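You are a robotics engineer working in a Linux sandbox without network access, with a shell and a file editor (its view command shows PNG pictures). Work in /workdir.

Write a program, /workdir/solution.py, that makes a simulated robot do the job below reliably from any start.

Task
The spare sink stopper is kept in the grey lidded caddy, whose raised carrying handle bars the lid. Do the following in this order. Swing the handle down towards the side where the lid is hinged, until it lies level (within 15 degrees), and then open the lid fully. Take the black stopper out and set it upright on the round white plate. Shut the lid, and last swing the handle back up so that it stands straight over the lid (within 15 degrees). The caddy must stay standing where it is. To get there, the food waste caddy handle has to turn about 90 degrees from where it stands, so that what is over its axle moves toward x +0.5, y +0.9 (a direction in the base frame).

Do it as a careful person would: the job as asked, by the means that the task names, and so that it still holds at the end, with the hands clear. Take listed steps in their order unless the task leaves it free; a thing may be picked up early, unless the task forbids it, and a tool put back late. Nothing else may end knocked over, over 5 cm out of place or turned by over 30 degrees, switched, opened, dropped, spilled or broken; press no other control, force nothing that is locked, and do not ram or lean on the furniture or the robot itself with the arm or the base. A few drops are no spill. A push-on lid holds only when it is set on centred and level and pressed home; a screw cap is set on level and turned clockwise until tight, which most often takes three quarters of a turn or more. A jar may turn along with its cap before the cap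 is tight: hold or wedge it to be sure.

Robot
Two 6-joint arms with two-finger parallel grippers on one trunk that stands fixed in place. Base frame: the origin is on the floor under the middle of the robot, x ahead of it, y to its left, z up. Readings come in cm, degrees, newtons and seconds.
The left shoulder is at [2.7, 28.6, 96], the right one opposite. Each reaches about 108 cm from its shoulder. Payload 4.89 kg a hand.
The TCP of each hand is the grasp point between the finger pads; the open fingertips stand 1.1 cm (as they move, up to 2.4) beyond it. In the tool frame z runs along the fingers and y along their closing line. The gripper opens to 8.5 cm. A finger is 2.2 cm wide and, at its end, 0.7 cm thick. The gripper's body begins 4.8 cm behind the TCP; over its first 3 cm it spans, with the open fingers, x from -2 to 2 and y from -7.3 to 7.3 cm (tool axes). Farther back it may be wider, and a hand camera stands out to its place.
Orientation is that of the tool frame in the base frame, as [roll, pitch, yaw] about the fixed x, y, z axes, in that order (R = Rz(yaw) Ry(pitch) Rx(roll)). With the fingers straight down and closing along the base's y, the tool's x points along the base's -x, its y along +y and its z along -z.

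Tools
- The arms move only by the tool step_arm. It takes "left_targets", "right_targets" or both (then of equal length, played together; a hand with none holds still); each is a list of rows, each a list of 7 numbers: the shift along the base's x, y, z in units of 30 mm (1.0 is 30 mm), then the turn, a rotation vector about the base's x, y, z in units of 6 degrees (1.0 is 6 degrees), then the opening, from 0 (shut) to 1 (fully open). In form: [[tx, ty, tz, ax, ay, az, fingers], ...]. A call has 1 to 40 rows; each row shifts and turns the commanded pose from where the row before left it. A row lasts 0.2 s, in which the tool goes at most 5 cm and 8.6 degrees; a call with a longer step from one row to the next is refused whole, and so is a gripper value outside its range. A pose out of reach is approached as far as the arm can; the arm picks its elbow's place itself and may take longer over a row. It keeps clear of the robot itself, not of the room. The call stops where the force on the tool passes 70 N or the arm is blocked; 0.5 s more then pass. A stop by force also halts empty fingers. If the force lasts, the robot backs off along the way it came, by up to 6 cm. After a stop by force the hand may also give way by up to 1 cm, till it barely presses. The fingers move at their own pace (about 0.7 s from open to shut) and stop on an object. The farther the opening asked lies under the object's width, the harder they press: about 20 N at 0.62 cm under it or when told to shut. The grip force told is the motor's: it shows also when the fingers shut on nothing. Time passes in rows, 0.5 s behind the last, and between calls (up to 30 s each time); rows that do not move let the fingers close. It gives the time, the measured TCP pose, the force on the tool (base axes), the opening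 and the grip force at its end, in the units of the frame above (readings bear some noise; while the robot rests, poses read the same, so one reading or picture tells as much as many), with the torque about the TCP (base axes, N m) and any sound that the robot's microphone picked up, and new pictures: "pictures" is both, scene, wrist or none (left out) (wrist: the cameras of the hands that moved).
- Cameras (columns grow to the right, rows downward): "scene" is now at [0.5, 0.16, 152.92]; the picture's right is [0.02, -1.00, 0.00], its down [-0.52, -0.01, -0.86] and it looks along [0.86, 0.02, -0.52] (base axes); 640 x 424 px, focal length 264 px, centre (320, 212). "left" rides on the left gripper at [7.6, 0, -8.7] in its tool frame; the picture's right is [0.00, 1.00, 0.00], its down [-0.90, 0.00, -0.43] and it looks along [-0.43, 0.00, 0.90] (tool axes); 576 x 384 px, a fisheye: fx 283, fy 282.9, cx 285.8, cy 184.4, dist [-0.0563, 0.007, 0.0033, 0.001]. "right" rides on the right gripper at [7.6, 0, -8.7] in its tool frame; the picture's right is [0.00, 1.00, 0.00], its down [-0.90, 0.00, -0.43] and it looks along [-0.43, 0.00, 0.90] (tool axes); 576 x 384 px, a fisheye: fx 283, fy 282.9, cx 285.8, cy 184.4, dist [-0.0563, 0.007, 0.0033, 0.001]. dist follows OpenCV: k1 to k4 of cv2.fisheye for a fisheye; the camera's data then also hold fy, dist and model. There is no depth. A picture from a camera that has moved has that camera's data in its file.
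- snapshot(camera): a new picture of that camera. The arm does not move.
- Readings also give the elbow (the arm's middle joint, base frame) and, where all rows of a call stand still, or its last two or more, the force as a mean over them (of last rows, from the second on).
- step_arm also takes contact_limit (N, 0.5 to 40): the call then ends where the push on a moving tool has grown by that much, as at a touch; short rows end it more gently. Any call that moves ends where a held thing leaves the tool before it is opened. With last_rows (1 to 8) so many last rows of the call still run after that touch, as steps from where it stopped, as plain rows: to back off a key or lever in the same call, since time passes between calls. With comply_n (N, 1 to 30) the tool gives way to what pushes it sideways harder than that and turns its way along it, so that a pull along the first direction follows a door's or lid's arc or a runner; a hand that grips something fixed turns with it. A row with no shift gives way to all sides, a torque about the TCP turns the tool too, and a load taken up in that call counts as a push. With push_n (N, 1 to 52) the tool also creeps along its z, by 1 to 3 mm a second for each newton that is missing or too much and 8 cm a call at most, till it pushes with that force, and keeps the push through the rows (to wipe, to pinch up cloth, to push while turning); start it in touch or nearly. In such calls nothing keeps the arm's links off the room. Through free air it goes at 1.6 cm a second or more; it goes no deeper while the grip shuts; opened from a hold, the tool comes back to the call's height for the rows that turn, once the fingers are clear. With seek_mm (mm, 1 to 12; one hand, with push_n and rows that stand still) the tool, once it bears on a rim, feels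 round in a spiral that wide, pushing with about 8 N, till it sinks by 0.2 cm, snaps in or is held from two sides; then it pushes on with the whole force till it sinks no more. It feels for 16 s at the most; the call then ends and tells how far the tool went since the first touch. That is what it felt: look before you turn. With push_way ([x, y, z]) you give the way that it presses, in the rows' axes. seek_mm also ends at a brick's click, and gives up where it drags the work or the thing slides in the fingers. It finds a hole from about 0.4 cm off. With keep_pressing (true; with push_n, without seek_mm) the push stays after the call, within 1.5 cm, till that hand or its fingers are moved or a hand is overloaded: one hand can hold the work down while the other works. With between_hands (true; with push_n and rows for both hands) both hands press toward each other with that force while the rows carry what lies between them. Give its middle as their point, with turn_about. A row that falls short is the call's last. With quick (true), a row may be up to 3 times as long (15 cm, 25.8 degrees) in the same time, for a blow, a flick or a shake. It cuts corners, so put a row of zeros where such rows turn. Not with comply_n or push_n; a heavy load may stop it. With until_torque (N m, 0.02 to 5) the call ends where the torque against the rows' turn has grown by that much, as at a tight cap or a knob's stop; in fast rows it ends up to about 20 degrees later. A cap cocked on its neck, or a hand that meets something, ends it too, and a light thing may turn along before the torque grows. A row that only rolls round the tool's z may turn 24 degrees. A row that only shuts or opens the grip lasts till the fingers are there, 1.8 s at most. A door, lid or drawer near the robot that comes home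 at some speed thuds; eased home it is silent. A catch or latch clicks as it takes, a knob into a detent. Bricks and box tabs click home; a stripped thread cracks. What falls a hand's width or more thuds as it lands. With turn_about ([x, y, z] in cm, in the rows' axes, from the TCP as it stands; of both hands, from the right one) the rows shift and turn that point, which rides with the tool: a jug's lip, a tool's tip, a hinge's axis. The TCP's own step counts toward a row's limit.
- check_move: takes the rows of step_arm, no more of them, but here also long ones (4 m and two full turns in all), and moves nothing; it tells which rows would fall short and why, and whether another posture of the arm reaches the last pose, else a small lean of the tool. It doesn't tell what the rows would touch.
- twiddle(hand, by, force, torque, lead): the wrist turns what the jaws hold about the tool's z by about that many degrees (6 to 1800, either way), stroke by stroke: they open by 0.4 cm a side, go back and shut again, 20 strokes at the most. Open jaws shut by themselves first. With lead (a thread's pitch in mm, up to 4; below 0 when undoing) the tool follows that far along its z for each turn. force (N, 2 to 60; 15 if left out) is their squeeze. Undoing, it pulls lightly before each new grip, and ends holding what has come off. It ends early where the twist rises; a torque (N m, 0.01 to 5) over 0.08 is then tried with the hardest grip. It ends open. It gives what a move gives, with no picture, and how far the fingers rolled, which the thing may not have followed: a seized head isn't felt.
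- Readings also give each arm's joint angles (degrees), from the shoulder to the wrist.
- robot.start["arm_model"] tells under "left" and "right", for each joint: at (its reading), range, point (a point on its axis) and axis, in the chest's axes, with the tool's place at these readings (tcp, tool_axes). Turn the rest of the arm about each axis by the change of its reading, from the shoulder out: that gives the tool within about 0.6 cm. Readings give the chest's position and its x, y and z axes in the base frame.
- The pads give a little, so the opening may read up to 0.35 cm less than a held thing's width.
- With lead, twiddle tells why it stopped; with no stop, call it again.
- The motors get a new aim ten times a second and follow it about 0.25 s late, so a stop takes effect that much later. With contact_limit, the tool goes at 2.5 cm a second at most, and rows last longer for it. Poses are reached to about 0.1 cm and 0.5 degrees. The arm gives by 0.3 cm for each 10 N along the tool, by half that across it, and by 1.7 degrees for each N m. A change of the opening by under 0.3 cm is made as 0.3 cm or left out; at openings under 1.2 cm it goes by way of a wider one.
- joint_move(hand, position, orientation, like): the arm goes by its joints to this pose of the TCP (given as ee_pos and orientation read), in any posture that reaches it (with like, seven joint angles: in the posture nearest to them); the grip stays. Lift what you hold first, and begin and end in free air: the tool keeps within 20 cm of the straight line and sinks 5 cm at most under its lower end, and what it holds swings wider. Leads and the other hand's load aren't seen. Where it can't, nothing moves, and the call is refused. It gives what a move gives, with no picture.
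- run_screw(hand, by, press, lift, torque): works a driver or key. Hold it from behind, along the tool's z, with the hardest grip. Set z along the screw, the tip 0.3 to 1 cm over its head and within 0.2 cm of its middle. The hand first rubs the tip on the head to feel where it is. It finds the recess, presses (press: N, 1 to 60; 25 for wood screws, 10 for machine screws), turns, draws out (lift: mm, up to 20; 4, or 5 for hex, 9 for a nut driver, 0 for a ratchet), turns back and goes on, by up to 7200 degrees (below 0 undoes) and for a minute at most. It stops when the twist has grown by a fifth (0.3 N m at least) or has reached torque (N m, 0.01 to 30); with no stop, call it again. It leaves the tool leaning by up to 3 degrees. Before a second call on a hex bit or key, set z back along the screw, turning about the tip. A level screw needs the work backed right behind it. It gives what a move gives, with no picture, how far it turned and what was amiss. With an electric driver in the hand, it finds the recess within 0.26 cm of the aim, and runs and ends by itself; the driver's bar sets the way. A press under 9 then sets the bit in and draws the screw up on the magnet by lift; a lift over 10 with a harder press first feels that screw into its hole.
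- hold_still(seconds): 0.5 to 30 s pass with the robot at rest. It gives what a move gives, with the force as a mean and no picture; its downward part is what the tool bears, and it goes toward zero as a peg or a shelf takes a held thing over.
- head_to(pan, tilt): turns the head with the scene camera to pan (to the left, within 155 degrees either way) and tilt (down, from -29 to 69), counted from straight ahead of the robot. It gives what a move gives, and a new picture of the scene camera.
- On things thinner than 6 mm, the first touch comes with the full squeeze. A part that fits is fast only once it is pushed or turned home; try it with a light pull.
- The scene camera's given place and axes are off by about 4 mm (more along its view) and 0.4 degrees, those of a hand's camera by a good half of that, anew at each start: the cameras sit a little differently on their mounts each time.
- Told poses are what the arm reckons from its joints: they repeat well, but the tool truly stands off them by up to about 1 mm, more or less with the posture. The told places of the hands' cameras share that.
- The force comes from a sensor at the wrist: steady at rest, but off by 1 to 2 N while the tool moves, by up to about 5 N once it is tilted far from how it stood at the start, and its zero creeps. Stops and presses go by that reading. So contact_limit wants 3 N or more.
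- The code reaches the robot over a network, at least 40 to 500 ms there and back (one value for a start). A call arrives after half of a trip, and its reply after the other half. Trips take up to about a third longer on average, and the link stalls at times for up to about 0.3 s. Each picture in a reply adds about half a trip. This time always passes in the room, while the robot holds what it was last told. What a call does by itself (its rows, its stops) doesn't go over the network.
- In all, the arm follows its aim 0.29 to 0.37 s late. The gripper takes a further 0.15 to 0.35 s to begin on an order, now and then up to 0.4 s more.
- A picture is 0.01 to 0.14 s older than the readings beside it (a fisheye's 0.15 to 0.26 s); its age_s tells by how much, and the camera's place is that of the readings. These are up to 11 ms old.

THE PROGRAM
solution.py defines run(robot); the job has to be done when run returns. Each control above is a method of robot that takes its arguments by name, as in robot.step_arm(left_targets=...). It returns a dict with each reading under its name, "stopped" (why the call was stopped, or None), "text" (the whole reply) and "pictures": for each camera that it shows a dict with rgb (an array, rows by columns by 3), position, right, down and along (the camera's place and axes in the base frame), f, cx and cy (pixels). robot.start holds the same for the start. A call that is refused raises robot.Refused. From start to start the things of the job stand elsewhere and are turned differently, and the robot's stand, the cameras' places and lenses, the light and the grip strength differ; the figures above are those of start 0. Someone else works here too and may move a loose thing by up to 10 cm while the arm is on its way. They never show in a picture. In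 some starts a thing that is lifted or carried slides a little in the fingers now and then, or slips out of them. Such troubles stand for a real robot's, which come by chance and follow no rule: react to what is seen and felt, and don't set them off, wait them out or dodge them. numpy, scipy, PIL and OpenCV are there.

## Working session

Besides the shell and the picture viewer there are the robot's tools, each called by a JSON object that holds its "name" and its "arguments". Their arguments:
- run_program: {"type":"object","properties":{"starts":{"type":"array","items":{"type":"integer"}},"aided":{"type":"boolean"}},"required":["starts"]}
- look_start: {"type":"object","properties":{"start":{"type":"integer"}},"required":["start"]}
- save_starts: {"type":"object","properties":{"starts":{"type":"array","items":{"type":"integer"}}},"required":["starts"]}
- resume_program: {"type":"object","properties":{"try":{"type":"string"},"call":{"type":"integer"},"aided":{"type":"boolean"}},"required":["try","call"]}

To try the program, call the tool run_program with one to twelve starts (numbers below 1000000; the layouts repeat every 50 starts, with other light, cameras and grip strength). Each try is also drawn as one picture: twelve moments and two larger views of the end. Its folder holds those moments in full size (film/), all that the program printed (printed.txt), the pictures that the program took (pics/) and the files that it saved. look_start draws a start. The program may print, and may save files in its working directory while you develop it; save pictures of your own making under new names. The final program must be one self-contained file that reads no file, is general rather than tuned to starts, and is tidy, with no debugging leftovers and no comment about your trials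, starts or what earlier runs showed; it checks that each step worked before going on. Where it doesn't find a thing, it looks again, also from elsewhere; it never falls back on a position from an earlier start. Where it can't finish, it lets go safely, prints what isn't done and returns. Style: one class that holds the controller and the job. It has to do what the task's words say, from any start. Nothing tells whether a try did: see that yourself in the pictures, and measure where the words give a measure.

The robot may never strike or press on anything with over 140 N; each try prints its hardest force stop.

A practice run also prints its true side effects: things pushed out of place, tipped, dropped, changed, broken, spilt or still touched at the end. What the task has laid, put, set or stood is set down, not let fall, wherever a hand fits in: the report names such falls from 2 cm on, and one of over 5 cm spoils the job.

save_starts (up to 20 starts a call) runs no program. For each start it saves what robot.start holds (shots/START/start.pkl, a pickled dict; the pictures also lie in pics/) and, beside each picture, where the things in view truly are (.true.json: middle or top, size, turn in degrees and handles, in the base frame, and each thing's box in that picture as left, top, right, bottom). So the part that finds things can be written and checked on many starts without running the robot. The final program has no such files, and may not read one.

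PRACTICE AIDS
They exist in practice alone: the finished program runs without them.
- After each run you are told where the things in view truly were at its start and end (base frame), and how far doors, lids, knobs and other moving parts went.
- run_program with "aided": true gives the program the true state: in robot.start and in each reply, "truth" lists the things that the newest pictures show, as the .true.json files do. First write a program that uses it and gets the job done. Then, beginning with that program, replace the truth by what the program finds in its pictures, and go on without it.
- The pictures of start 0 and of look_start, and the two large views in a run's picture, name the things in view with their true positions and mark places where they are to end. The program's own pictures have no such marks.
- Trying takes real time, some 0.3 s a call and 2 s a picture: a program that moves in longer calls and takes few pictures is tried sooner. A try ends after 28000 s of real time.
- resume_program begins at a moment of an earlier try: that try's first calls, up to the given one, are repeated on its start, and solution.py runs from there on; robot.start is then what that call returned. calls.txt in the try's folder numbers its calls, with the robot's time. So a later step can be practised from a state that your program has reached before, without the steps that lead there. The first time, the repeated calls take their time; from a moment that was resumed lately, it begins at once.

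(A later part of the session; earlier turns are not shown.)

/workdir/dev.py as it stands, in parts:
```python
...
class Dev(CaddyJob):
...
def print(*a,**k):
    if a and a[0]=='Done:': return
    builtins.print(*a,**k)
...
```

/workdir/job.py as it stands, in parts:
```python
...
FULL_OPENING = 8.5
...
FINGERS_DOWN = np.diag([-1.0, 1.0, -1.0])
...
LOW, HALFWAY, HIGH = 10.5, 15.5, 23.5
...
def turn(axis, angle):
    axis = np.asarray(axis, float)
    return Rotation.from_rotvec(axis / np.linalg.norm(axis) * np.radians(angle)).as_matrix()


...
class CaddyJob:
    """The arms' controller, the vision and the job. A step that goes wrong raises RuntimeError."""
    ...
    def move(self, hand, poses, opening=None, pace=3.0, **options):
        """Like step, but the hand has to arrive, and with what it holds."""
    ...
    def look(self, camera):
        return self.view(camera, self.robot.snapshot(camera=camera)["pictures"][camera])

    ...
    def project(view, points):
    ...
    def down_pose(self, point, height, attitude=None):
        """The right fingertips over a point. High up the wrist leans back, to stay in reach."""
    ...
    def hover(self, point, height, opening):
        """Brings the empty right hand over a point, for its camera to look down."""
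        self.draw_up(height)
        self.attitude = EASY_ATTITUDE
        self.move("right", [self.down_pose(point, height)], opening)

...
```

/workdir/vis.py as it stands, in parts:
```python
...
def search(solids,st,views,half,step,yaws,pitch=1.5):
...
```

```bash
cd /workdir && cat job.py dev.py > solution.py && python -c "import solution"
```

```text
(no output)
```

{"name": "run_program", "arguments": {"starts": [60,61,62,63,64,65,66,67,68,69,70,71], "aided": true}}

```text
start 60: the program ran to its end; ended at 189 s after 83 calls; force stops 0; side effects: none; picture: runs/020_start60/film.png
truly, at the start (base frame, cm): food waste caddy handle middle [67.0, 15.0, 116.9], turned to 0.0 degrees (shut -94.0, open 94.0); food waste caddy lid middle [67.0, 14.9, 111.0], turned to -0.0 degrees (shut 0.0, open 108.0); side plate middle [53.9, -25.3, 92.5], turned -117.0 degrees
truly, at the end (base frame, cm): food waste caddy handle middle [67.0, 15.1, 116.9], turned to -1.1 degrees (shut -94.0, open 94.0); food waste caddy lid middle [66.9, 14.8, 111.0], turned to -0.0 degrees (shut 0.0, open 108.0); sink stopper middle [53.8, -25.0, 93.1], turned -65.0 degrees; side plate middle [53.9, -25.3, 92.5], turned -117.0 degrees; food waste caddy middle [66.9, 14.9, 100.9], turned -30.0 degrees
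truly, parts that move: food waste caddy handle turns from -94 (shut) to 94 (open) degrees: 0 at the start, -94 to 0 on the way, -1.1 at the end; food waste caddy lid turns from 0 (shut) to 108 (open) degrees: -0 at the start, -0 to 108 on the way, -0 at the end; spray bottle trigger turns from 0 (shut) to 20 (open) degrees: -0 at the start, -0 to -0 on the way, -0 at the end; kettle lid turns from 0 (shut) to 82 (open) degrees: -0 at the start, -0 to -0 on the way, -0 at the end; kettle switch turns from 0 (shut) to 14 (open) degrees: 0 at the start, 0 to 0 on the way, 0 at the end

start 61: the program ran to its end; ended at 189 s after 83 calls; force stops 0; side effects: none; picture: runs/020_start61/film.png
truly, at the start (base frame, cm): food waste caddy handle middle [62.0, 10.0, 116.9], turned to 0.0 degrees (shut -94.0, open 94.0); food waste caddy lid middle [62.0, 9.9, 111.0], turned to -0.0 degrees (shut 0.0, open 108.0); side plate middle [48.8, -22.3, 92.5], turned -8.0 degrees
truly, at the end (base frame, cm): food waste caddy handle middle [62.0, 10.0, 116.9], turned to -0.6 degrees (shut -94.0, open 94.0); food waste caddy lid middle [61.9, 9.9, 111.0], turned to -0.0 degrees (shut 0.0, open 108.0); sink stopper middle [48.5, -22.4, 93.1], turned -65.0 degrees; side plate middle [48.8, -22.3, 92.5], turned -8.0 degrees; food waste caddy middle [62.0, 9.9, 100.9], turned -30.0 degrees
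truly, parts that move: food waste caddy handle turns from -94 (shut) to 94 (open) degrees: 0 at the start, -94 to 0 on the way, -0.6 at the end; food waste caddy lid turns from 0 (shut) to 108 (open) degrees: -0 at the start, -0 to 108 on the way, -0 at the end; spray bottle trigger turns from 0 (shut) to 20 (open) degrees: -0 at the start, -0 to -0 on the way, -0 at the end; kettle lid turns from 0 (shut) to 82 (open) degrees: -0 at the start, -0 to -0 on the way, -0 at the end; kettle switch turns from 0 (shut) to 14 (open) degrees: 0 at the start, 0 to 0 on the way, 0 at the end

start 62: the program ran to its end; ended at 186 s after 83 calls; force stops 0; side effects: none; picture: runs/020_start62/film.png
truly, at the start (base frame, cm): food waste caddy handle middle [62.0, 15.0, 116.9], turned to 0.0 degrees (shut -94.0, open 94.0); food waste caddy lid middle [62.0, 14.9, 111.0], turned to -0.0 degrees (shut 0.0, open 108.0); side plate middle [51.4, -23.9, 92.5], turned -170.0 degrees
truly, at the end (base frame, cm): food waste caddy handle middle [62.0, 15.0, 116.9], turned to -0.5 degrees (shut -94.0, open 94.0); food waste caddy lid middle [61.9, 14.8, 111.0], turned to -0.0 degrees (shut 0.0, open 108.0); sink stopper middle [51.6, -23.8, 93.1], turned -65.0 degrees; side plate middle [51.4, -23.9, 92.5], turned -170.0 degrees; food waste caddy middle [61.9, 14.9, 100.9], turned -29.0 degrees
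truly, parts that move: food waste caddy handle turns from -94 (shut) to 94 (open) degrees: 0 at the start, -94 to 0 on the way, -0.5 at the end; food waste caddy lid turns from 0 (shut) to 108 (open) degrees: -0 at the start, -0 to 108 on the way, -0 at the end; spray bottle trigger turns from 0 (shut) to 20 (open) degrees: -0 at the start, -0 to -0 on the way, -0 at the end; kettle lid turns from 0 (shut) to 82 (open) degrees: -0 at the start, -0 to -0 on the way, -0 at the end; kettle switch turns from 0 (shut) to 14 (open) degrees: 0 at the start, 0 to 0 on the way, 0 at the end

start 63: the program ran to its end; ended at 197 s after 83 calls; force stops 0; side effects: none; picture: runs/020_start63/film.png
truly, at the start (base frame, cm): food waste caddy handle middle [57.0, 10.0, 116.9], turned to 0.0 degrees (shut -94.0, open 94.0); food waste caddy lid middle [57.0, 9.9, 111.0], turned to -0.0 degrees (shut 0.0, open 108.0); side plate middle [63.0, -22.9, 92.5], turned 175.0 degrees
truly, at the end (base frame, cm): food waste caddy handle middle [57.0, 9.9, 116.9], turned to -0.0 degrees (shut -94.0, open 94.0); food waste caddy lid middle [56.9, 9.8, 111.0], turned to -0.0 degrees (shut 0.0, open 108.0); sink stopper middle [62.9, -22.7, 93.1], turned -65.0 degrees; side plate middle [63.0, -22.9, 92.5], turned 175.0 degrees; food waste caddy middle [56.9, 9.9, 100.9], turned -30.0 degrees
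truly, parts that move: food waste caddy handle turns from -94 (shut) to 94 (open) degrees: 0 at the start, -94 to 0 on the way, -0 at the end; food waste caddy lid turns from 0 (shut) to 108 (open) degrees: -0 at the start, -0 to 108 on the way, -0 at the end; kettle lid turns from 0 (shut) to 82 (open) degrees: -0 at the start, -0 to -0 on the way, -0 at the end; spray bottle trigger turns from 0 (shut) to 20 (open) degrees: -0 at the start, -0 to -0 on the way, -0 at the end; kettle switch turns from 0 (shut) to 14 (open) degrees: 0 at the start, 0 to 0 on the way, 0 at the end

start 64: the program ran to its end; ended at 185 s after 83 calls; force stops 0; side effects: none; picture: runs/020_start64/film.png
truly, at the start (base frame, cm): food waste caddy handle middle [67.0, 10.0, 116.9], turned to 0.0 degrees (shut -94.0, open 94.0); food waste caddy lid middle [66.9, 9.9, 111.0], turned to -0.0 degrees (shut 0.0, open 108.0); side plate middle [54.8, -34.2, 92.5], turned -110.0 degrees
truly, at the end (base frame, cm): food waste caddy handle middle [67.1, 10.2, 116.9], turned to -1.9 degrees (shut -94.0, open 94.0); food waste caddy lid middle [66.9, 9.8, 111.0], turned to -0.0 degrees (shut 0.0, open 108.0); sink stopper middle [54.5, -34.2, 93.1], turned -65.0 degrees; side plate middle [54.8, -34.2, 92.5], turned -110.0 degrees; food waste caddy middle [66.9, 9.9, 100.9], turned -30.0 degrees
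truly, parts that move: food waste caddy handle turns from -94 (shut) to 94 (open) degrees: 0 at the start, -94 to 0 on the way, -1.9 at the end; food waste caddy lid turns from 0 (shut) to 108 (open) degrees: -0 at the start, -0 to 108 on the way, -0 at the end; spray bottle trigger turns from 0 (shut) to 20 (open) degrees: -0 at the start, -0 to -0 on the way, -0 at the end; kettle lid turns from 0 (shut) to 82 (open) degrees: -0 at the start, -0 to -0 on the way, -0 at the end; kettle switch turns from 0 (shut) to 14 (open) degrees: 0 at the start, 0 to 0 on the way, 0 at the end

start 65: the program ran to its end; ended at 221 s after 110 calls; force stops 0; side effects: stopper tipped; stopper was dropped, not set down; picture: runs/020_start65/film.png
truly, at the start (base frame, cm): food waste caddy handle middle [62.0, 15.0, 116.9], turned to 0.0 degrees (shut -94.0, open 94.0); food waste caddy lid middle [62.0, 14.9, 111.0], turned to -0.0 degrees (shut 0.0, open 108.0); side plate middle [49.8, -27.3, 92.5], turned 94.0 degrees
truly, at the end (base frame, cm): food waste caddy handle middle [66.7, 23.1, 106.8], turned to -94.0 degrees (shut -94.0, open 94.0); food waste caddy lid middle [68.5, 26.3, 119.4], turned to 108.0 degrees (shut 0.0, open 108.0); sink stopper middle [48.0, -14.2, 92.6], turned -165.0 degrees; side plate middle [49.8, -27.3, 92.5], turned 94.0 degrees; blue dish cloth middle [71.6, -38.6, 91.9], its own corners [[73.4, -38.9, 91.7], [63.5, -45.5, 91.9], [78.0, -44.3, 91.6], [77.3, -29.8, 91.8]], 73% lying open; kettle switch middle [82.8, -9.4, 95.3], turned to 0.0 degrees (shut 0.0, open 14.0); food waste caddy middle [62.0, 15.0, 100.9], turned -30.0 degrees
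truly, parts that move: food waste caddy handle turns from -94 (shut) to 94 (open) degrees: 0 at the start, -94 to 0 on the way, -94 at the end; food waste caddy lid turns from 0 (shut) to 108 (open) degrees: -0 at the start, -0 to 108 on the way, 108 at the end; spray bottle trigger turns from 0 (shut) to 20 (open) degrees: -0 at the start, -0 to -0 on the way, -0 at the end; kettle lid turns from 0 (shut) to 82 (open) degrees: -0 at the start, -0 to -0 on the way, -0 at the end; kettle switch turns from 0 (shut) to 14 (open) degrees: 0 at the start, 0 to 0 on the way, 0 at the end
#45 ['heard: thud, thud']
Setback: the stopper slipped out of the fingers
Setback: the stopper is not seen lying upright anywhere
Setback: the stopper is not seen lying upright anywhere
Setback: the stopper is not seen lying upright anywhere
Setback: the stopper is not seen lying upright anywhere
Setback: the stopper is not seen lying upright anywhere
Setback: the stopper is not seen lying upright anywhere
Setback: the stopper is not seen lying upright anywhere
Giving up, as it did not work in 8 tries. Not done: set the stopper on the plate; shut the lid; swing the handle up

start 66: the program ran to its end; ended at 194 s after 83 calls; force stops 0; side effects: none; picture: runs/020_start66/film.png
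truly, at the start (base frame, cm): food waste caddy handle middle [62.0, 10.0, 116.9], turned to 0.0 degrees (shut -94.0, open 94.0); food waste caddy lid middle [62.0, 9.9, 111.0], turned to -0.0 degrees (shut 0.0, open 108.0); side plate middle [46.0, -31.9, 92.5], turned -103.0 degrees
truly, at the end (base frame, cm): food waste caddy handle middle [62.0, 10.0, 116.9], turned to -0.4 degrees (shut -94.0, open 94.0); food waste caddy lid middle [61.9, 9.9, 111.0], turned to -0.0 degrees (shut 0.0, open 108.0); sink stopper middle [46.3, -31.6, 93.1], turned -65.0 degrees; side plate middle [46.0, -31.9, 92.5], turned -103.0 degrees; food waste caddy middle [62.0, 10.0, 100.9], turned -30.0 degrees
truly, parts that move: food waste caddy handle turns from -94 (shut) to 94 (open) degrees: 0 at the start, -94 to 0 on the way, -0.4 at the end; food waste caddy lid turns from 0 (shut) to 108 (open) degrees: -0 at the start, -0 to 108 on the way, -0 at the end; kettle lid turns from 0 (shut) to 82 (open) degrees: -0 at the start, -0 to -0 on the way, -0 at the end; spray bottle trigger turns from 0 (shut) to 20 (open) degrees: -0 at the start, -0 to -0 on the way, -0 at the end; kettle switch turns from 0 (shut) to 14 (open) degrees: 0 at the start, 0 to 0 on the way, 0 at the end

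start 67: the program ran to its end; ended at 208 s after 83 calls; force stops 0; side effects: none; picture: runs/020_start67/film.png
truly, at the start (base frame, cm): food waste caddy handle middle [67.0, 10.0, 116.9], turned to 0.0 degrees (shut -94.0, open 94.0); food waste caddy lid middle [67.0, 9.9, 111.0], turned to -0.0 degrees (shut 0.0, open 108.0); side plate middle [67.7, -17.8, 92.5], turned -2.0 degrees
truly, at the end (base frame, cm): food waste caddy handle middle [67.0, 9.9, 116.9], turned to -0.1 degrees (shut -94.0, open 94.0); food waste caddy lid middle [66.9, 9.8, 111.0], turned to -0.0 degrees (shut 0.0, open 108.0); sink stopper middle [67.4, -17.9, 93.1], turned -65.0 degrees; side plate middle [67.7, -17.8, 92.5], turned -2.0 degrees; food waste caddy middle [66.9, 9.9, 100.9], turned -30.0 degrees
truly, parts that move: food waste caddy handle turns from -94 (shut) to 94 (open) degrees: 0 at the start, -94 to 0 on the way, -0.1 at the end; food waste caddy lid turns from 0 (shut) to 108 (open) degrees: -0 at the start, -0 to 108 on the way, -0 at the end; spray bottle trigger turns from 0 (shut) to 20 (open) degrees: -0 at the start, -0 to -0 on the way, -0 at the end; kettle lid turns from 0 (shut) to 82 (open) degrees: -0 at the start, -0 to -0 on the way, -0 at the end; kettle switch turns from 0 (shut) to 14 (open) degrees: 0 at the start, 0 to 0 on the way, 0 at the end

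start 68: the program ran to its end; ended at 211 s after 85 calls; force stops 0; side effects: none; picture: runs/020_start68/film.png
truly, at the start (base frame, cm): food waste caddy handle middle [62.0, 10.0, 116.9], turned to 0.0 degrees (shut -94.0, open 94.0); food waste caddy lid middle [61.9, 9.9, 111.0], turned to -0.0 degrees (shut 0.0, open 108.0); side plate middle [52.3, -17.7, 92.5], turned -101.0 degrees
truly, at the end (base frame, cm): food waste caddy handle middle [62.0, 10.0, 116.9], turned to -0.8 degrees (shut -94.0, open 94.0); food waste caddy lid middle [61.9, 9.8, 111.0], turned to -0.0 degrees (shut 0.0, open 108.0); sink stopper middle [51.8, -17.9, 93.1], turned -65.0 degrees; side plate middle [52.3, -17.7, 92.5], turned -101.0 degrees; food waste caddy middle [61.9, 9.9, 100.9], turned -30.0 degrees
truly, parts that move: food waste caddy handle turns from -94 (shut) to 94 (open) degrees: 0 at the start, -94 to 0 on the way, -0.8 at the end; food waste caddy lid turns from 0 (shut) to 108 (open) degrees: -0 at the start, -0 to 108 on the way, -0 at the end; spray bottle trigger turns from 0 (shut) to 20 (open) degrees: -0 at the start, -0 to -0 on the way, -0 at the end; kettle lid turns from 0 (shut) to 82 (open) degrees: -0 at the start, -0 to -0 on the way, -0 at the end; kettle switch turns from 0 (shut) to 14 (open) degrees: 0 at the start, 0 to 0 on the way, 0 at the end

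start 69: the program ran to its end; ended at 198 s after 83 calls; force stops 0; side effects: none; picture: runs/020_start69/film.png
truly, at the start (base frame, cm): food waste caddy handle middle [57.0, 10.0, 116.9], turned to 0.0 degrees (shut -94.0, open 94.0); food waste caddy lid middle [57.0, 9.9, 111.0], turned to -0.0 degrees (shut 0.0, open 108.0); side plate middle [40.8, -24.1, 92.5], turned -166.0 degrees
truly, at the end (base frame, cm): food waste caddy handle middle [57.0, 9.9, 116.9], turned to 0.1 degrees (shut -94.0, open 94.0); food waste caddy lid middle [56.9, 9.8, 111.0], turned to -0.0 degrees (shut 0.0, open 108.0); sink stopper middle [41.7, -23.6, 93.1], turned -65.0 degrees; side plate middle [40.8, -24.1, 92.5], turned -166.0 degrees; food waste caddy middle [57.0, 9.9, 100.9], turned -30.0 degrees
truly, parts that move: food waste caddy handle turns from -94 (shut) to 94 (open) degrees: 0 at the start, -94 to 0.1 on the way, 0.1 at the end; food waste caddy lid turns from 0 (shut) to 108 (open) degrees: -0 at the start, -0 to 108 on the way, -0 at the end; spray bottle trigger turns from 0 (shut) to 20 (open) degrees: -0 at the start, -0 to -0 on the way, -0 at the end; kettle lid turns from 0 (shut) to 82 (open) degrees: -0 at the start, -0 to -0 on the way, -0 at the end; kettle switch turns from 0 (shut) to 14 (open) degrees: 0 at the start, 0 to 0 on the way, 0 at the end

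start 70: the program ran to its end; ended at 197 s after 85 calls; force stops 0; side effects: none; picture: runs/020_start70/film.png
truly, at the start (base frame, cm): food waste caddy handle middle [62.0, 5.0, 116.9], turned to 0.0 degrees (shut -94.0, open 94.0); food waste caddy lid middle [62.0, 4.9, 111.0], turned to -0.0 degrees (shut 0.0, open 108.0); side plate middle [47.3, -28.9, 92.5], turned -25.0 degrees
truly, at the end (base frame, cm): food waste caddy handle middle [62.1, 5.1, 116.9], turned to -1.1 degrees (shut -94.0, open 94.0); food waste caddy lid middle [61.9, 4.9, 111.0], turned to -0.0 degrees (shut 0.0, open 108.0); sink stopper middle [47.4, -28.5, 93.1], turned -65.0 degrees; side plate middle [47.3, -28.9, 92.5], turned -25.0 degrees; food waste caddy middle [62.0, 4.9, 100.9], turned -30.0 degrees
truly, parts that move: food waste caddy handle turns from -94 (shut) to 94 (open) degrees: 0 at the start, -94 to 0 on the way, -1.1 at the end; food waste caddy lid turns from 0 (shut) to 108 (open) degrees: -0 at the start, -0 to 108 on the way, -0 at the end; spray bottle trigger turns from 0 (shut) to 20 (open) degrees: -0 at the start, -0 to -0 on the way, -0 at the end; kettle lid turns from 0 (shut) to 82 (open) degrees: -0 at the start, -0 to -0 on the way, -0 at the end; kettle switch turns from 0 (shut) to 14 (open) degrees: 0 at the start, 0 to 0 on the way, 0 at the end

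start 71: the program ran to its end; ended at 197 s after 83 calls; force stops 0; side effects: none; picture: runs/020_start71/film.png
truly, at the start (base frame, cm): food waste caddy handle middle [62.0, 10.0, 116.9], turned to 0.0 degrees (shut -94.0, open 94.0); food waste caddy lid middle [62.0, 9.9, 111.0], turned to -0.0 degrees (shut 0.0, open 108.0); side plate middle [52.2, -34.1, 92.5], turned -4.0 degrees
truly, at the end (base frame, cm): food waste caddy handle middle [62.1, 10.0, 116.9], turned to -0.5 degrees (shut -94.0, open 94.0); food waste caddy lid middle [62.0, 9.9, 111.0], turned to -0.0 degrees (shut 0.0, open 108.0); sink stopper middle [52.0, -34.2, 93.1], turned -65.0 degrees; side plate middle [52.2, -34.1, 92.5], turned -4.0 degrees; food waste caddy middle [62.0, 10.0, 100.9], turned -29.0 degrees
truly, parts that move: food waste caddy handle turns from -94 (shut) to 94 (open) degrees: 0 at the start, -94 to 0 on the way, -0.5 at the end; food waste caddy lid turns from 0 (shut) to 108 (open) degrees: -0 at the start, -0 to 108 on the way, -0 at the end; spray bottle trigger turns from 0 (shut) to 20 (open) degrees: -0 at the start, -0 to -0 on the way, -0 at the end; kettle lid turns from 0 (shut) to 82 (open) degrees: -0 at the start, -0 to -0 on the way, -0 at the end; kettle switch turns from 0 (shut) to 14 (open) degrees: 0 at the start, 0 to 0 on the way, 0 at the end
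#65 ['heard: thud']
```

```bash
cd /workdir && sed -n 47,70p runs/020_start65/log.txt | cut -c1-200; ls runs/020_start65/pics | grep png | tr '\n' ' '; cat mont.py
```

```text
  round stopper_score [62.36 14.95 92.1 ] 0.79 [62.0, 15.0, 92.8] -90.0 0
  stopper True namespace(place=array([62.36, 14.95, 92.1 ]), fin=np.int64(90))
#41 t=102.7 right n=2 p=[62.26, 15.08, 98.27] F=[0.2, -0.8, -0.5] w=2.99/0.0 q=[37, 46, 0, 48, 93, 94, -73]  
#42 t=105.9 right n=14 p=[62.32, 15.08, 95.16] F=[0.6, -0.7, 0.3] w=2.99/0.1 q=[37, 47, 0, 51, 97, 94, -73] STOP stopped in row 12 (right hand): the force on the tool changed by as much as was asked; 
#43 t=108.3 right n=5 p=[62.28, 15.08, 95.28] F=[-0.3, -0.4, 2.1] w=0.39/30.1 q=[37, 47, 0, 51, 97, 94, -73]  
#44 t=111.7 right n=12 p=[61.75, 14.73, 117.03] F=[0.4, 0.3, 0.7] w=0.39/29.6 q=[37, 36, 0, 42, 92, 94, -73]  
  attitude [-65.   4.   0.] 25.31
#45 t=115.0 right n=25 p=[55.49, -8.16, 115.43] F=[0.8, 0.2, 0.7] w=0.0/27.5 q=[23, 6, 0, 86, 104, 94, -92] STOP stopped in row 13 (right hand): the held thing left the tool; the commanded pose is now
#46 t=117.4 right n=5 p=[55.48, -8.17, 115.45] F=[0.9, 0.6, 1.0] w=2.48/0.1 q=[23, 6, 0, 86, 104, 94, -92]  
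#47 t=118.5 right n=1 p=[55.34, -8.19, 117.11] F=[1.2, 0.0, 0.8] w=2.48/0.1 q=[23, 5, 0, 85, 105, 94, -92]  
#48 t=119.6 left n=1 p=[41.88, 38.19, 131.75] F=[1.1, 0.4, 1.0] w=8.51/0.0 q=[-32, -29, 0, 91, 74, 68, -60]  
#49 t=121.2 right n=1 p=[55.41, -8.05, 117.1] F=[0.9, 0.1, 1.2] w=4.0/0.0 q=[25, 6, 0, 84, 104, 99, -90]  
  round stopper_score [ 48.33 -14.62  92.1 ] 0.75 [48.0, -14.2, 92.6] -165.0 166
  stopper False namespace(place=array([ 56.03,  -8.12, 113.09]), fin=np.int64(90))
#51 t=126.3 right n=8 p=[61.45, 15.06, 117.13] F=[0.5, 0.3, 1.5] w=4.0/0.0 q=[39, 38, 0, 39, 89, 98, -76]  
  round stopper_score [64.56  9.55 92.1 ] 0.2 [48.0, -14.2, 92.6] -165.0 166
  stopper False namespace(place=array([ 56.03,  -8.12, 113.09]), fin=np.int64(90))
#53 t=129.5 right n=10 p=[53.77, -13.33, 117.08] F=[1.2, 0.3, 1.0] w=4.0/0.1 q=[21, 0, 0, 91, 106, 99, -94]  
  round stopper_score [ 48.32 -14.48  92.1 ] 0.69 [48.0, -14.2, 92.6] -165.0 166
  stopper False namespace(place=array([ 56.03,  -8.12, 113.09]), fin=np.int64(90))
#55 t=132.5 right n=5 p=[49.88, -27.51, 117.06] F=[1.6, 0.5, 0.4] w=4.0/0.1 q=[6, -14, 0, 104, 107, 99, -109]  
  round stopper_score [ 47.9 -14.7  92.1] 0.58 [48.0, -14.2, 92.6] -165.0 166
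  stopper False namespace(place=array([ 56.03,  -8.12, 113.09]), fin=np.int64(90))
#57 t=135.0 left n=1 p=[41.9, 38.24, 131.73] F=[0.1, 0.1, 1.2] w=8.51/0.0 q=[-32, -29, 0, 91, 74, 68, -60]  
000_left.png 000_right.png 000_scene.png 004_left.png 007_left.png 009_left.png 012_scene.png 013_right.png 015_scene.png 016_right.png 025_left.png 028_left.png 031_scene.png 032_right.png 034_scene.png 035_right.png 042_left.png 046_right.png 048_right.png 051_right.png 064_right.png 067_right.png 069_right.png 071_right.png 075_right.png 077_right.png 080_right.png 082_right.png 086_right.png 088_right.png 090_right.png 093_right.png 096_right.png 098_right.png 101_right.png 103_right.png 106_right.png 109_right.png 111_right.png 113_right.png 117_right.png 119_right.png 121_right.png 123_right.png 127_right.png 129_right.png 131_right.png 134_right.png import sys,glob
from PIL import Image,ImageDraw
def mont(files,out,cols=3,scale=1.0):
    ims=[Image.open(f).convert('RGB') for f in files]
    w=int(max(i.width for i in ims)*scale);h=int(max(i.height for i in ims)*scale)
    W=Image.new('RGB',(w*cols,h*((len(ims)+cols-1)//cols)))
    for k,(i,f) in enumerate(zip(ims,files)):
        i=i.resize((int(i.width*scale),int(i.height*scale)),Image.BICUBIC); ImageDraw.Draw(i).text((3,3),'/'.join(f.split('/')[-3::2]),fill=(255,255,0))
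        W.paste(i,((k%cols)*w,(k//cols)*h))
    W.save(out)
if __name__=='__main__':
    mont(sys.argv[3:],'v/m.png',int(sys.argv[1]),float(sys.argv[2]))
```

```bash
cd /workdir && python mont.py 2 1.2 runs/020_start65/pics/{051,064,069}_right.png runs/020_start65/film/11*.png
```

```text
(no output)
```

View /workdir/v/m.png

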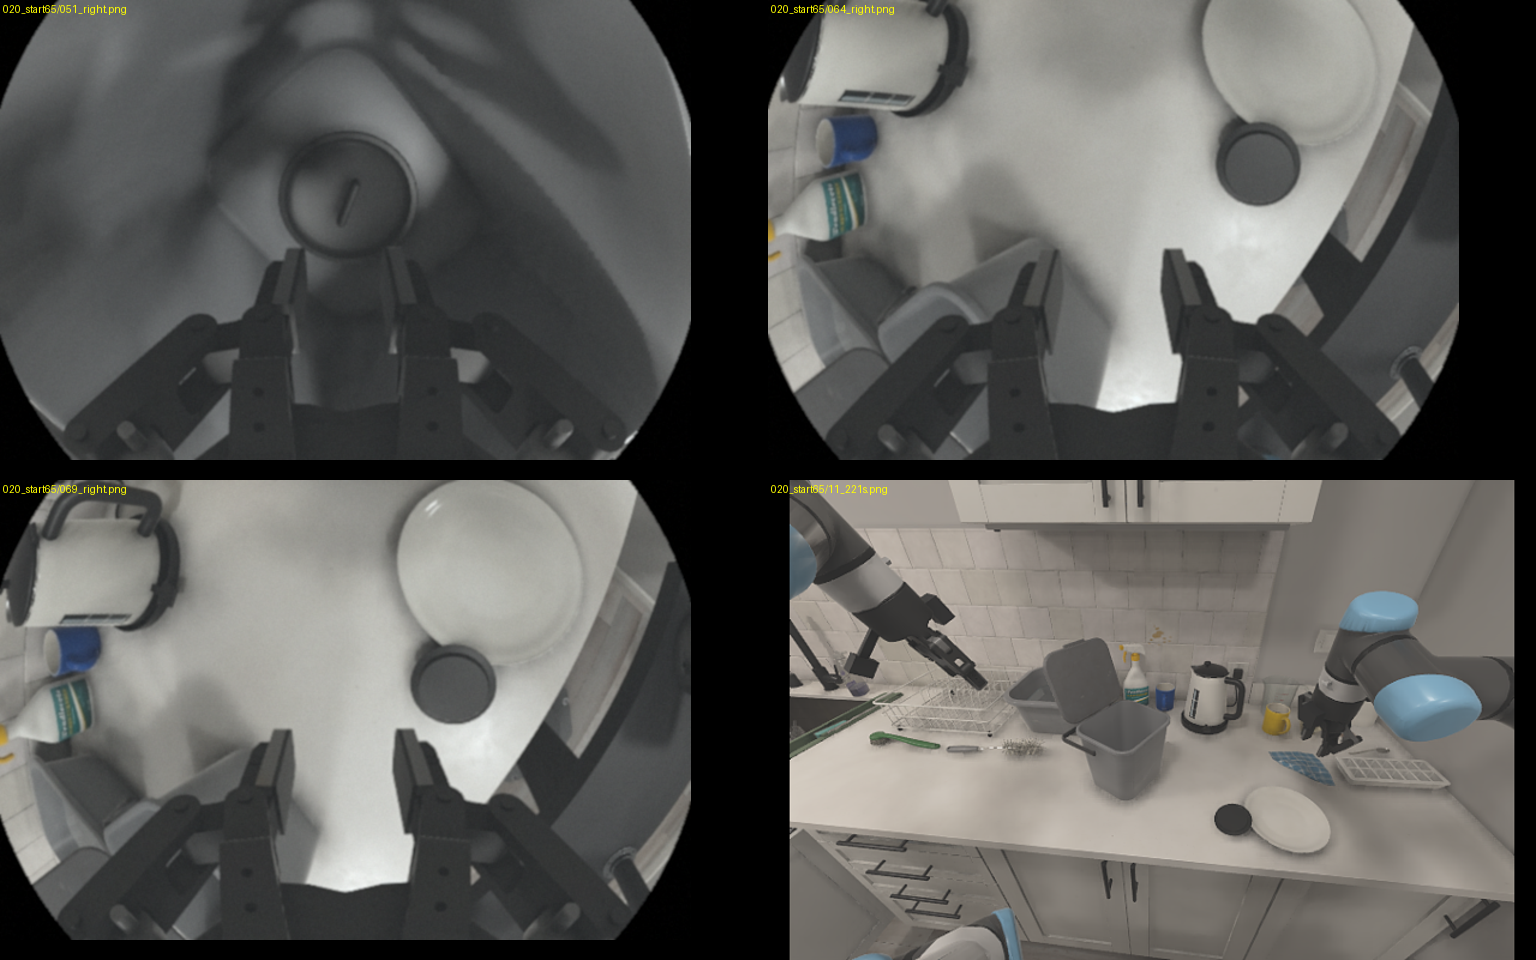

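```bash
cd /workdir && grep "track\|plate" runs/020_start65/log.txt | cut -c1-170; python - <<'E'
import pickle
s=pickle.load(open('shots/0/start.pkl','rb'))
for j in s['arm_model']['right']['joints'] if 'joints' in s['arm_model']['right'] else s['arm_model']['right']: print(j)
E
cat > h1.py <<'E'

def run(robot):
    j=Dev(robot); j.caddy[:6]=[62,15,91.4,-30,94,108]; j.plate=np.array([49.8,-27.3,93.3]); j.covariance=np.eye(12)*.01
    p=np.array([48,-14.2,92.5])
    j.hover(p,HALFWAY,FULL_OPENING); j.look('right')
    for att in ((-65,8,0),(-90,8,-40),(-50,8,-40),(-90,-30,0),(-140,-30,0)):
        try:
            j.move('right',[j.down_pose(p,7,att)]); j.look('right')
            print(att,j.reading['right_joint angles'])
        except Exception as e: print(att,e)
E
cat job.py dev.py h1.py > solution.py
```

```text
  round plate_score [ 50.6 -27.8  93.4] 0.78 [49.8, -27.3, 92.5] 94.0 0
  track True [0.96, 0.96, 0.96] [ 62.05  14.91  91.3  -30.2   -0.54  -0.11] err [ 0.08 -0.05 -0.2 ] true 0.0 -0.0 [62.0, 15.0, 107.5]
  track True [0.9, 0.9, 0.9] [ 62.    15.08  91.28 -30.2    0.29  -0.45] err [-0.04  0.07 -0.22] true 0.0 -0.0 [62.0, 15.0, 107.5]
  track True [0.88, 0.88, 0.88] [ 62.    15.07  91.27 -30.16  -0.07  -0.24] err [-0.03  0.06 -0.23] true 0.0 -0.0 [62.0, 15.0, 107.5]
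  track True [0.85, 0.85, 0.85] [ 61.96  15.1   91.27 -29.95  93.28  -0.31] err [-0.09  0.06 -0.23] true -94.0 -0.0 [62.0, 15.0, 107.5]
  track True [0.83, 0.83, 0.83] [ 61.93  15.07  91.32 -30.1   93.91   0.12] err [-0.1   0.03 -0.18] true -94.0 -0.0 [62.0, 15.0, 107.5]
  track True [0.69, 0.69, 0.69] [ 62.06  15.15  91.3  -29.85  94.36 108.5 ] err [-0.02  0.16 -0.2 ] true -94.0 108.0 [62.0, 15.0, 107.5]
at
range
point
axis
slides
tcp
tool_axes
```

{"name": "resume_program", "arguments": {"try": "020_start65", "call": 49, "aided": true}}

```text
start 65: the program ran to its end; ended at 137 s after 12 calls; force stops 0; side effects: stopper tipped; stopper was dropped, not set down; picture: runs/021_start65/film.png
truly, at the start (base frame, cm): food waste caddy handle middle [62.0, 15.0, 116.9], turned to 0.0 degrees (shut -94.0, open 94.0); food waste caddy lid middle [62.0, 14.9, 111.0], turned to -0.0 degrees (shut 0.0, open 108.0); side plate middle [49.8, -27.3, 92.5], turned 94.0 degrees
truly, at the end (base frame, cm): food waste caddy handle middle [66.7, 23.1, 106.8], turned to -94.0 degrees (shut -94.0, open 94.0); food waste caddy lid middle [68.5, 26.3, 119.4], turned to 108.0 degrees (shut 0.0, open 108.0); sink stopper middle [48.0, -14.2, 92.6], turned -165.0 degrees; side plate middle [49.8, -27.3, 92.5], turned 94.0 degrees; food waste caddy middle [62.0, 15.0, 100.9], turned -30.0 degrees; blue dish cloth middle [71.6, -38.6, 91.9], its own corners [[73.4, -38.9, 91.7], [63.5, -45.5, 91.9], [78.0, -44.3, 91.6], [77.3, -29.8, 91.8]], 73% lying open; kettle switch middle [82.8, -9.4, 95.3], turned to 0.0 degrees (shut 0.0, open 14.0)
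truly, parts that move: food waste caddy handle turns from -94 (shut) to 94 (open) degrees: 0 at the start, -94 to 0 on the way, -94 at the end; food waste caddy lid turns from 0 (shut) to 108 (open) degrees: -0 at the start, -0 to 108 on the way, 108 at the end; kettle lid turns from 0 (shut) to 82 (open) degrees: -0 at the start, -0 to -0 on the way, -0 at the end; kettle switch turns from 0 (shut) to 14 (open) degrees: 0 at the start, 0 to 0 on the way, 0 at the end
(-65, 8, 0) [22.3, 3.5, 0.0, 106.9, 110.6, 97.8, -92.8]
(-90, 8, -40) [15.8, 27.1, 0.0, 75.7, 62.4, 86.0, -72.7]
(-50, 8, -40) [26.0, 28.0, 0.0, 75.1, 64.5, 105.0, -95.9]
(-90, -30, 0) [1.5, -4.0, 0.0, 119.8, 116.8, 60.0, -87.9]
(-140, -30, 0) [9.9, -10.1, 0.0, 132.4, 148.9, 75.3, -26.8]
```

```bash
cd /workdir && python - <<'E'
import pickle,glob,json,numpy as np
from PIL import Image
from job import *
print(pickle.load(open('shots/0/start.pkl','rb'))['arm_model']['right']['range'])
fs=sorted(glob.glob('runs/021_start65/pics/*right.png'))[-6:]
W=Image.new('RGB',(1500,1000))
for k,f in enumerate(fs):
    d=json.load(open(f[:-4]+'.json'))
    v=SimpleNamespace(eye=np.array(d['position']),axes=np.array([d['right'],d['down'],d['along']]),focal=np.array([d['f'],d['fy']]),centre=np.array([d['cx'],d['cy']]),lens=d['dist'])
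    x,y=CaddyJob.project(v,np.array([48,-14.2,92.6]))
    im=Image.open(f).convert('RGB').crop((int(x-90),int(y-90),int(x+90),int(y+90))).resize((500,500),Image.BICUBIC)
    im=Image.fromarray((255*(np.asarray(im)/255)**0.6).astype('uint8'))
    W.paste(im,(k%3*500,k//3*500)); print(f,v.eye)
W.save('v/m.png')
E
```

```text
[[-170.0, 170.0], [-95.0, 112.0], [0.0, 0.0], [2.0, 164.0], [-66.0, 273.0], [-170.0, 170.0], [-175.0, 175.0]]
runs/021_start65/pics/067_right.png [ 49.45 -19.88 118.95]
runs/021_start65/pics/070_right.png [ 50.55 -19.63 110.43]
runs/021_start65/pics/072_right.png [ 55.19 -20.54 107.94]
runs/021_start65/pics/074_right.png [ 57.53 -14.44 107.78]
runs/021_start65/pics/077_right.png [ 47.98 -26.3  104.32]
runs/021_start65/pics/079_right.png [ 38.72 -22.07 104.18]
```

View /workdir/v/m.png

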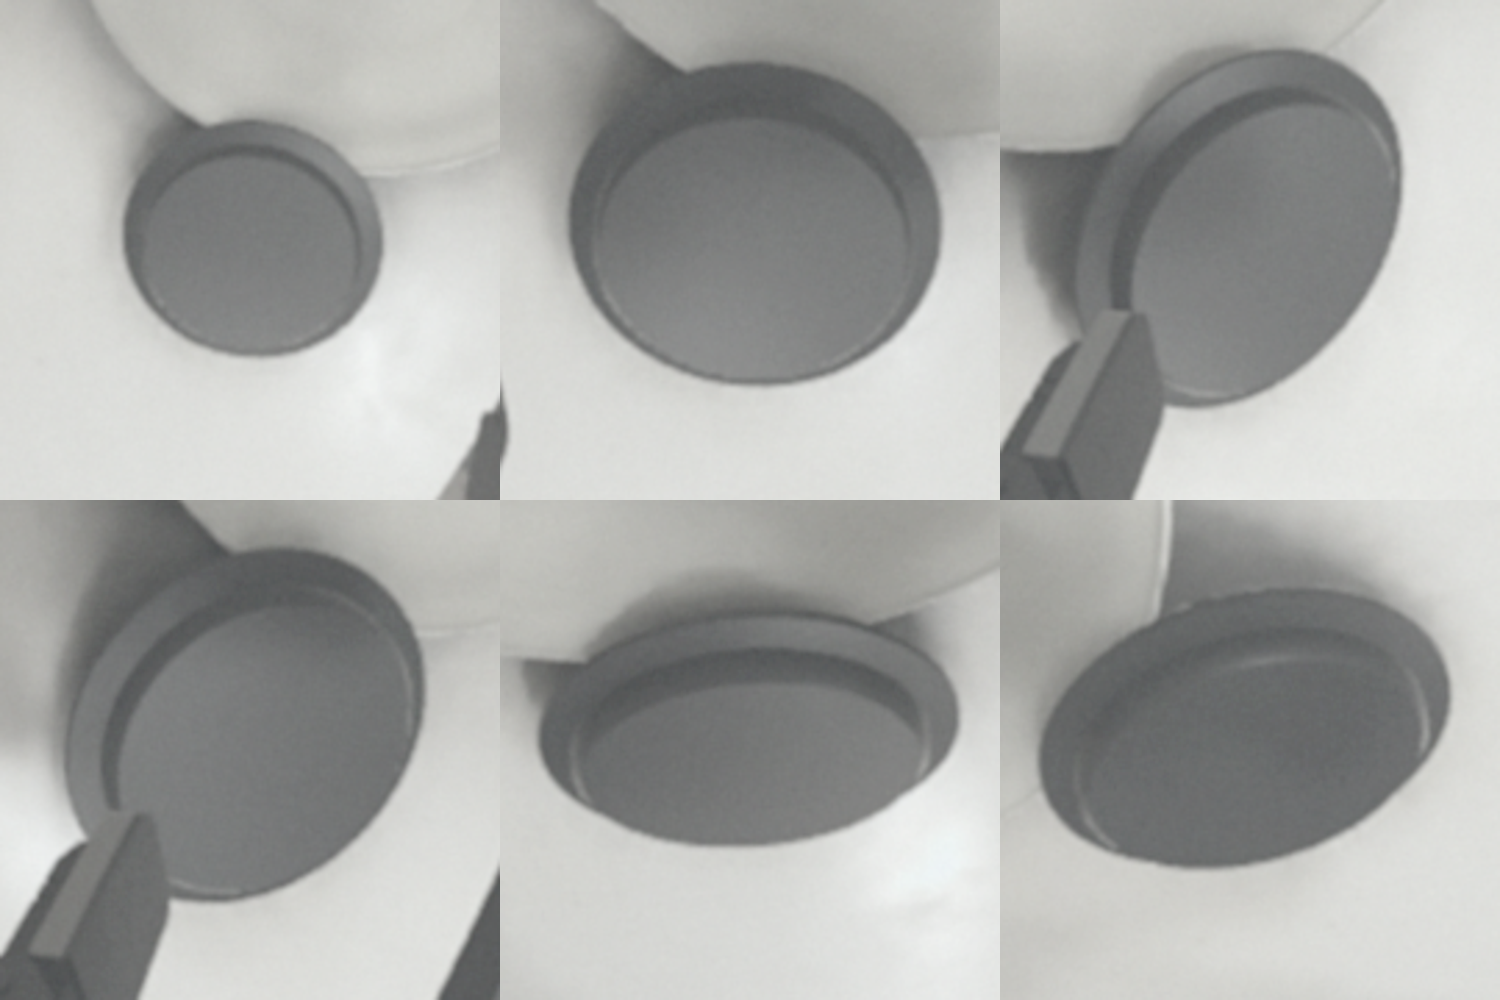

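```bash
cd /workdir && python - <<'E'
import glob,re
for f in sorted(glob.glob('runs/0[12]*/log.txt')):
    t=open(f).read()
    pr=open(f[:-7]+'printed.txt').read()
    if 'slipped' not in pr and 'FAULT drop' not in t: continue
    S=[]
    for m in re.finditer(r'round stopper_score \[.*?\] (\S+) (\[.*?\]) (\S+) (\S+)',t):
        s=(m[2],m[4])
        if not S or S[-1]!=s: S.append(s)
    fl=re.search(r'FAULT (\S+)',t)
    print(f[5:-8],fl and fl[1],' '.join(f'{a}{b}' for a,b in S[:4]).replace(', ',','))
E
```

```text
011_start1 drop_low [62.0,10.0,92.8]0 [60.4,12.6,92.8]0 [60.7,12.7,92.8]0 [59.0,-17.9,93.1]0
011_start10 drop_rim [67.0,15.0,92.8]0 [69.5,16.9,92.8]0
011_start12 drop_edge [62.0,15.0,92.8]0 [53.6,-15.6,94.4]21 [50.9,-23.7,93.1]0
011_start2 drop_high [57.0,10.0,92.8]0 [57.4,11.1,92.8]0 [44.4,-33.2,93.1]0
011_start3 drop_way [67.0,5.0,92.8]0 [59.3,-12.9,92.5]167
011_start4 drop_plate [67.0,10.0,92.8]0 [54.8,-33.4,93.1]0
012_start10 drop_rim [67.0,15.0,92.8]0 [70.2,16.0,92.8]180
012_start13 drop_inner [57.0,10.0,92.8]0 [58.7,6.5,92.8]0 [62.8,-22.4,93.1]0
012_start14 drop_outer [67.0,10.0,92.8]0 [55.7,-14.1,92.4]180
012_start15 drop_way [62.0,15.0,92.8]0 [52.6,-4.4,92.5]167
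012_start17 drop_way [67.0,10.0,92.8]0 [67.9,-11.2,93.9]13 [67.4,-17.8,93.1]0
012_start21 drop_rim [62.0,10.0,92.8]0 [66.3,10.9,92.9]167
012_start24 drop_inner [57.0,15.0,92.8]0 [57.0,11.8,92.8]0 [42.4,-22.1,93.1]0
012_start25 drop_edge [62.0,5.0,92.8]0 [66.1,-16.3,94.3]21
012_start4 drop_plate [67.0,10.0,92.8]0 [54.6,-33.4,93.1]0 [54.5,-33.0,93.1]0
013_start14 drop_outer [67.0,10.0,92.8]0 [63.7,-8.2,92.4]0 [55.1,-33.9,93.1]0
013_start15 drop_way [62.0,15.0,92.8]0 [62.2,3.3,95.7]113
013_start22 drop_way [67.0,15.0,92.8]0 [69.7,-5.4,94.4]0 [71.7,-14.3,93.1]0
013_start25 drop_edge [62.0,5.0,92.8]0 [66.2,-16.1,94.4]22 [66.2,-15.1,94.4]0 [68.0,-24.5,93.1]0
013_start28 drop_outer [62.0,5.0,92.8]0 [73.8,-9.9,92.4]0
013_start3 drop_way [67.0,5.0,92.8]0 [52.1,-16.6,92.4]180
013_start4 drop_plate [67.0,10.0,92.8]0 [54.7,-33.4,93.1]0 [55.0,-32.9,93.1]0
014_start1 drop_low [62.0,10.0,92.8]0 [62.5,10.2,92.8]0 [59.0,-17.7,93.1]0
014_start10 drop_inner [67.0,15.0,92.8]0 [66.1,14.6,92.8]0 [53.4,-25.0,93.1]0
014_start25 drop_edge [62.0,5.0,92.8]0 [66.1,-16.2,94.4]21 [68.2,-24.2,93.1]0
014_start28 drop_outer [62.0,5.0,92.8]0 [61.6,-27.9,93.1]0 [60.2,-28.4,93.1]0
014_start6 plate+ [57.0,15.0,92.8]0 [53.8,14.7,92.8]0 [39.3,-30.9,93.1]0
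015_start50 None [67.0,10.0,92.8]0 [67.2,10.0,92.8]0 [55.5,-23.3,93.1]0
015_start57 None [57.0,10.0,92.8]0 [57.2,10.4,92.8]0 [58.1,10.9,92.8]0 [58.0,11.5,92.8]0
015_start6 drop_inner [57.0,15.0,92.8]0 [55.0,13.1,92.8]0 [49.0,-8.7,92.4]180
020_start65 None [62.0,15.0,92.8]0 [48.0,-14.2,92.6]166
```

```bash
cd /workdir && ls *.py; cat > ik2.py <<'E'
import pickle,numpy as np
from job import *
from scipy.optimize import least_squares
S=pickle.load(open('shots/0/start.pkl','rb')); M=S['arm_model']; C=np.array([0,0,96.])
def fk(h,q):
    m=M[h]; R=np.eye(3); t=np.zeros(3); pts=[]
    for a,p,ax,x in zip(m['at'],m['point'],m['axis'],q):
        p=np.array(p); pts.append(R@p+t+C)
        r=turn(ax,x-a) if np.linalg.norm(ax)>0 else np.eye(3)
        t=R@(p-r@p)+t; R=R@r
    return R@np.array(m['tcp'])+t+C,R@np.array(m['tool_axes']).T,pts
def ik(h,p,A,q0):
    def f(q):
        a,b,_=fk(h,np.insert(q,2,0)); return np.r_[a-p,Rotation.from_matrix(b@A.T).as_rotvec(degrees=True)*.3]
    r=least_squares(f,np.delete(q0,2)); return np.insert(r.x,2,0),np.linalg.norm(r.fun)
def path(h,q,poses):
    p,A,_=fk(h,q)
    for p2,A2 in poses:
        w=Rotation.from_matrix(A2@A.T).as_rotvec(); Q=[]
        for s in np.linspace(0,1,9)[1:]:
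            q,e=ik(h,p+(p2-p)*s,Rotation.from_rotvec(w*s).as_matrix()@A,q); Q.append(q)
        p,A=p2,A2; Q=np.array(Q); lo,hi=np.array(M[h]['range']).T
        bad=((Q<lo-.1)|(Q>hi+.1)).any(0)
        print(h,p2.round(),q.round(),round(e,2),'BAD'*int(bad.any()),np.nonzero(bad)[0],'wrist',fk(h,q)[2][4].round(),'elbow',fk(h,q)[2][3].round())
    return q
if __name__=='__main__':
    print(M['left']['range']); print(fk('left',M['left']['at'])[:2])
    ql=np.array([-32,-29,0,91,74,68,-60.]); print(fk('left',ql)[:2])
    Sp=np.array([42,-8,113.5])
    def lean(direction,side): return turn(Z,direction-90)@turn(X,-45)@FINGERS_DOWN@turn(Z,side)
    for d in (90,135):
      for side in (0,180):
        print(d,side)
        for via in ((-90,90) if side else (0,)):
            path('left',ql,[(Sp+[0,15,10],lean(d,via)),(Sp+[0,3,3],lean(d,side))])
E
python ik2.py
```

```text
base.py
clr.py
dbv.py
dev.py
e1.py
e2.py
e3.py
e4.py
e5.py
faults.py
geo.py
h1.py
h_lid.py
ik1.py
ik2.py
job.py
job_v1.py
job_v2.py
job_v3.py
job_v4.py
job_v5.py
mk.py
mont.py
solution.py
summ.py
t1.py
t10.py
t11.py
t12.py
t13.py
t14.py
t15.py
t16.py
t17.py
t18.py
t19.py
t2.py
t20.py
t21.py
t3.py
t4.py
t5.py
t6.py
t7.py
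t8.py
t9.py
vis.py
[[-170.0, 170.0], [-95.0, 112.0], [0.0, 0.0], [2.0, 164.0], [-66.0, 273.0], [-170.0, 170.0], [-175.0, 175.0]]
(array([ 32.15,  21.72, 140.94]), array([[-1.    ,  0.0029, -0.0026],
       [ 0.0029,  1.    ,  0.0011],
       [ 0.0026,  0.0011, -1.    ]]))
(array([ 42.03488017,  38.01726106, 131.70575788]), array([[-0.78304505,  0.50580584,  0.36194872],
       [ 0.45763383,  0.86264745, -0.21546647],
       [-0.42122073, -0.00307432, -0.90695937]]))
90 0
left [ 42.   7. 124.] [  7. -15.   0. 102.  93.  45.  10.] 0.0  [] wrist [ 34.  38. 139.] elbow [ -5.  43. 137.]
left [ 42.  -5. 116.] [ 23.  -4.   0. 106. 124.  49.  31.] 0.0  [] wrist [ 38.  27. 130.] elbow [  3.  42. 138.]
90 180
left [ 42.   7. 124.] [  7. -15.   0. 102.  93.  45. 100.] 0.0  [] wrist [ 34.  38. 139.] elbow [ -5.  43. 137.]
left [ 42.  -5. 116.] [ 23.  -4.   0. 106. 124.  49. 211.] 0.0 BAD [6] wrist [ 38.  27. 130.] elbow [  3.  42. 138.]
left [ 42.   7. 124.] [  7. -15.   0. 102.  93.  45. -80.] 0.0  [] wrist [ 34.  38. 139.] elbow [ -5.  43. 137.]
left [ 42.  -5. 116.] [  23.   -4.    0.  106.  124.   49. -149.] 0.0  [] wrist [ 38.  27. 130.] elbow [  3.  42. 138.]
135 0
left [ 42.   7. 124.] [ 20. -23.   0. 115. 134.  73.  72.] 0.0  [] wrist [ 27.  34. 134.] elbow [-10.  47. 135.]
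left [ 42.  -5. 116.] [ 37.  -6.   0. 113. 152.  84.  84.] 0.0  [] wrist [ 32.  22. 127.] elbow [  2.  44. 138.]
135 180
left [ 42.   7. 124.] [ 20. -23.   0. 115. 134.  73. 162.] 0.0  [] wrist [ 27.  34. 134.] elbow [-10.  47. 135.]
left [ 42.  -5. 116.] [ 37.  -6.   0. 113. 152.  84. 264.] 0.0 BAD [6] wrist [ 32.  22. 127.] elbow [  2.  44. 138.]
left [ 42.   7. 124.] [ 20. -23.   0. 115. 134.  73. -18.] 0.0  [] wrist [ 27.  34. 134.] elbow [-10.  47. 135.]
left [ 42.  -5. 116.] [ 37.  -6.   0. 113. 152.  84. -96.] 0.0  [] wrist [ 32.  22. 127.] elbow [  2.  44. 138.]
```

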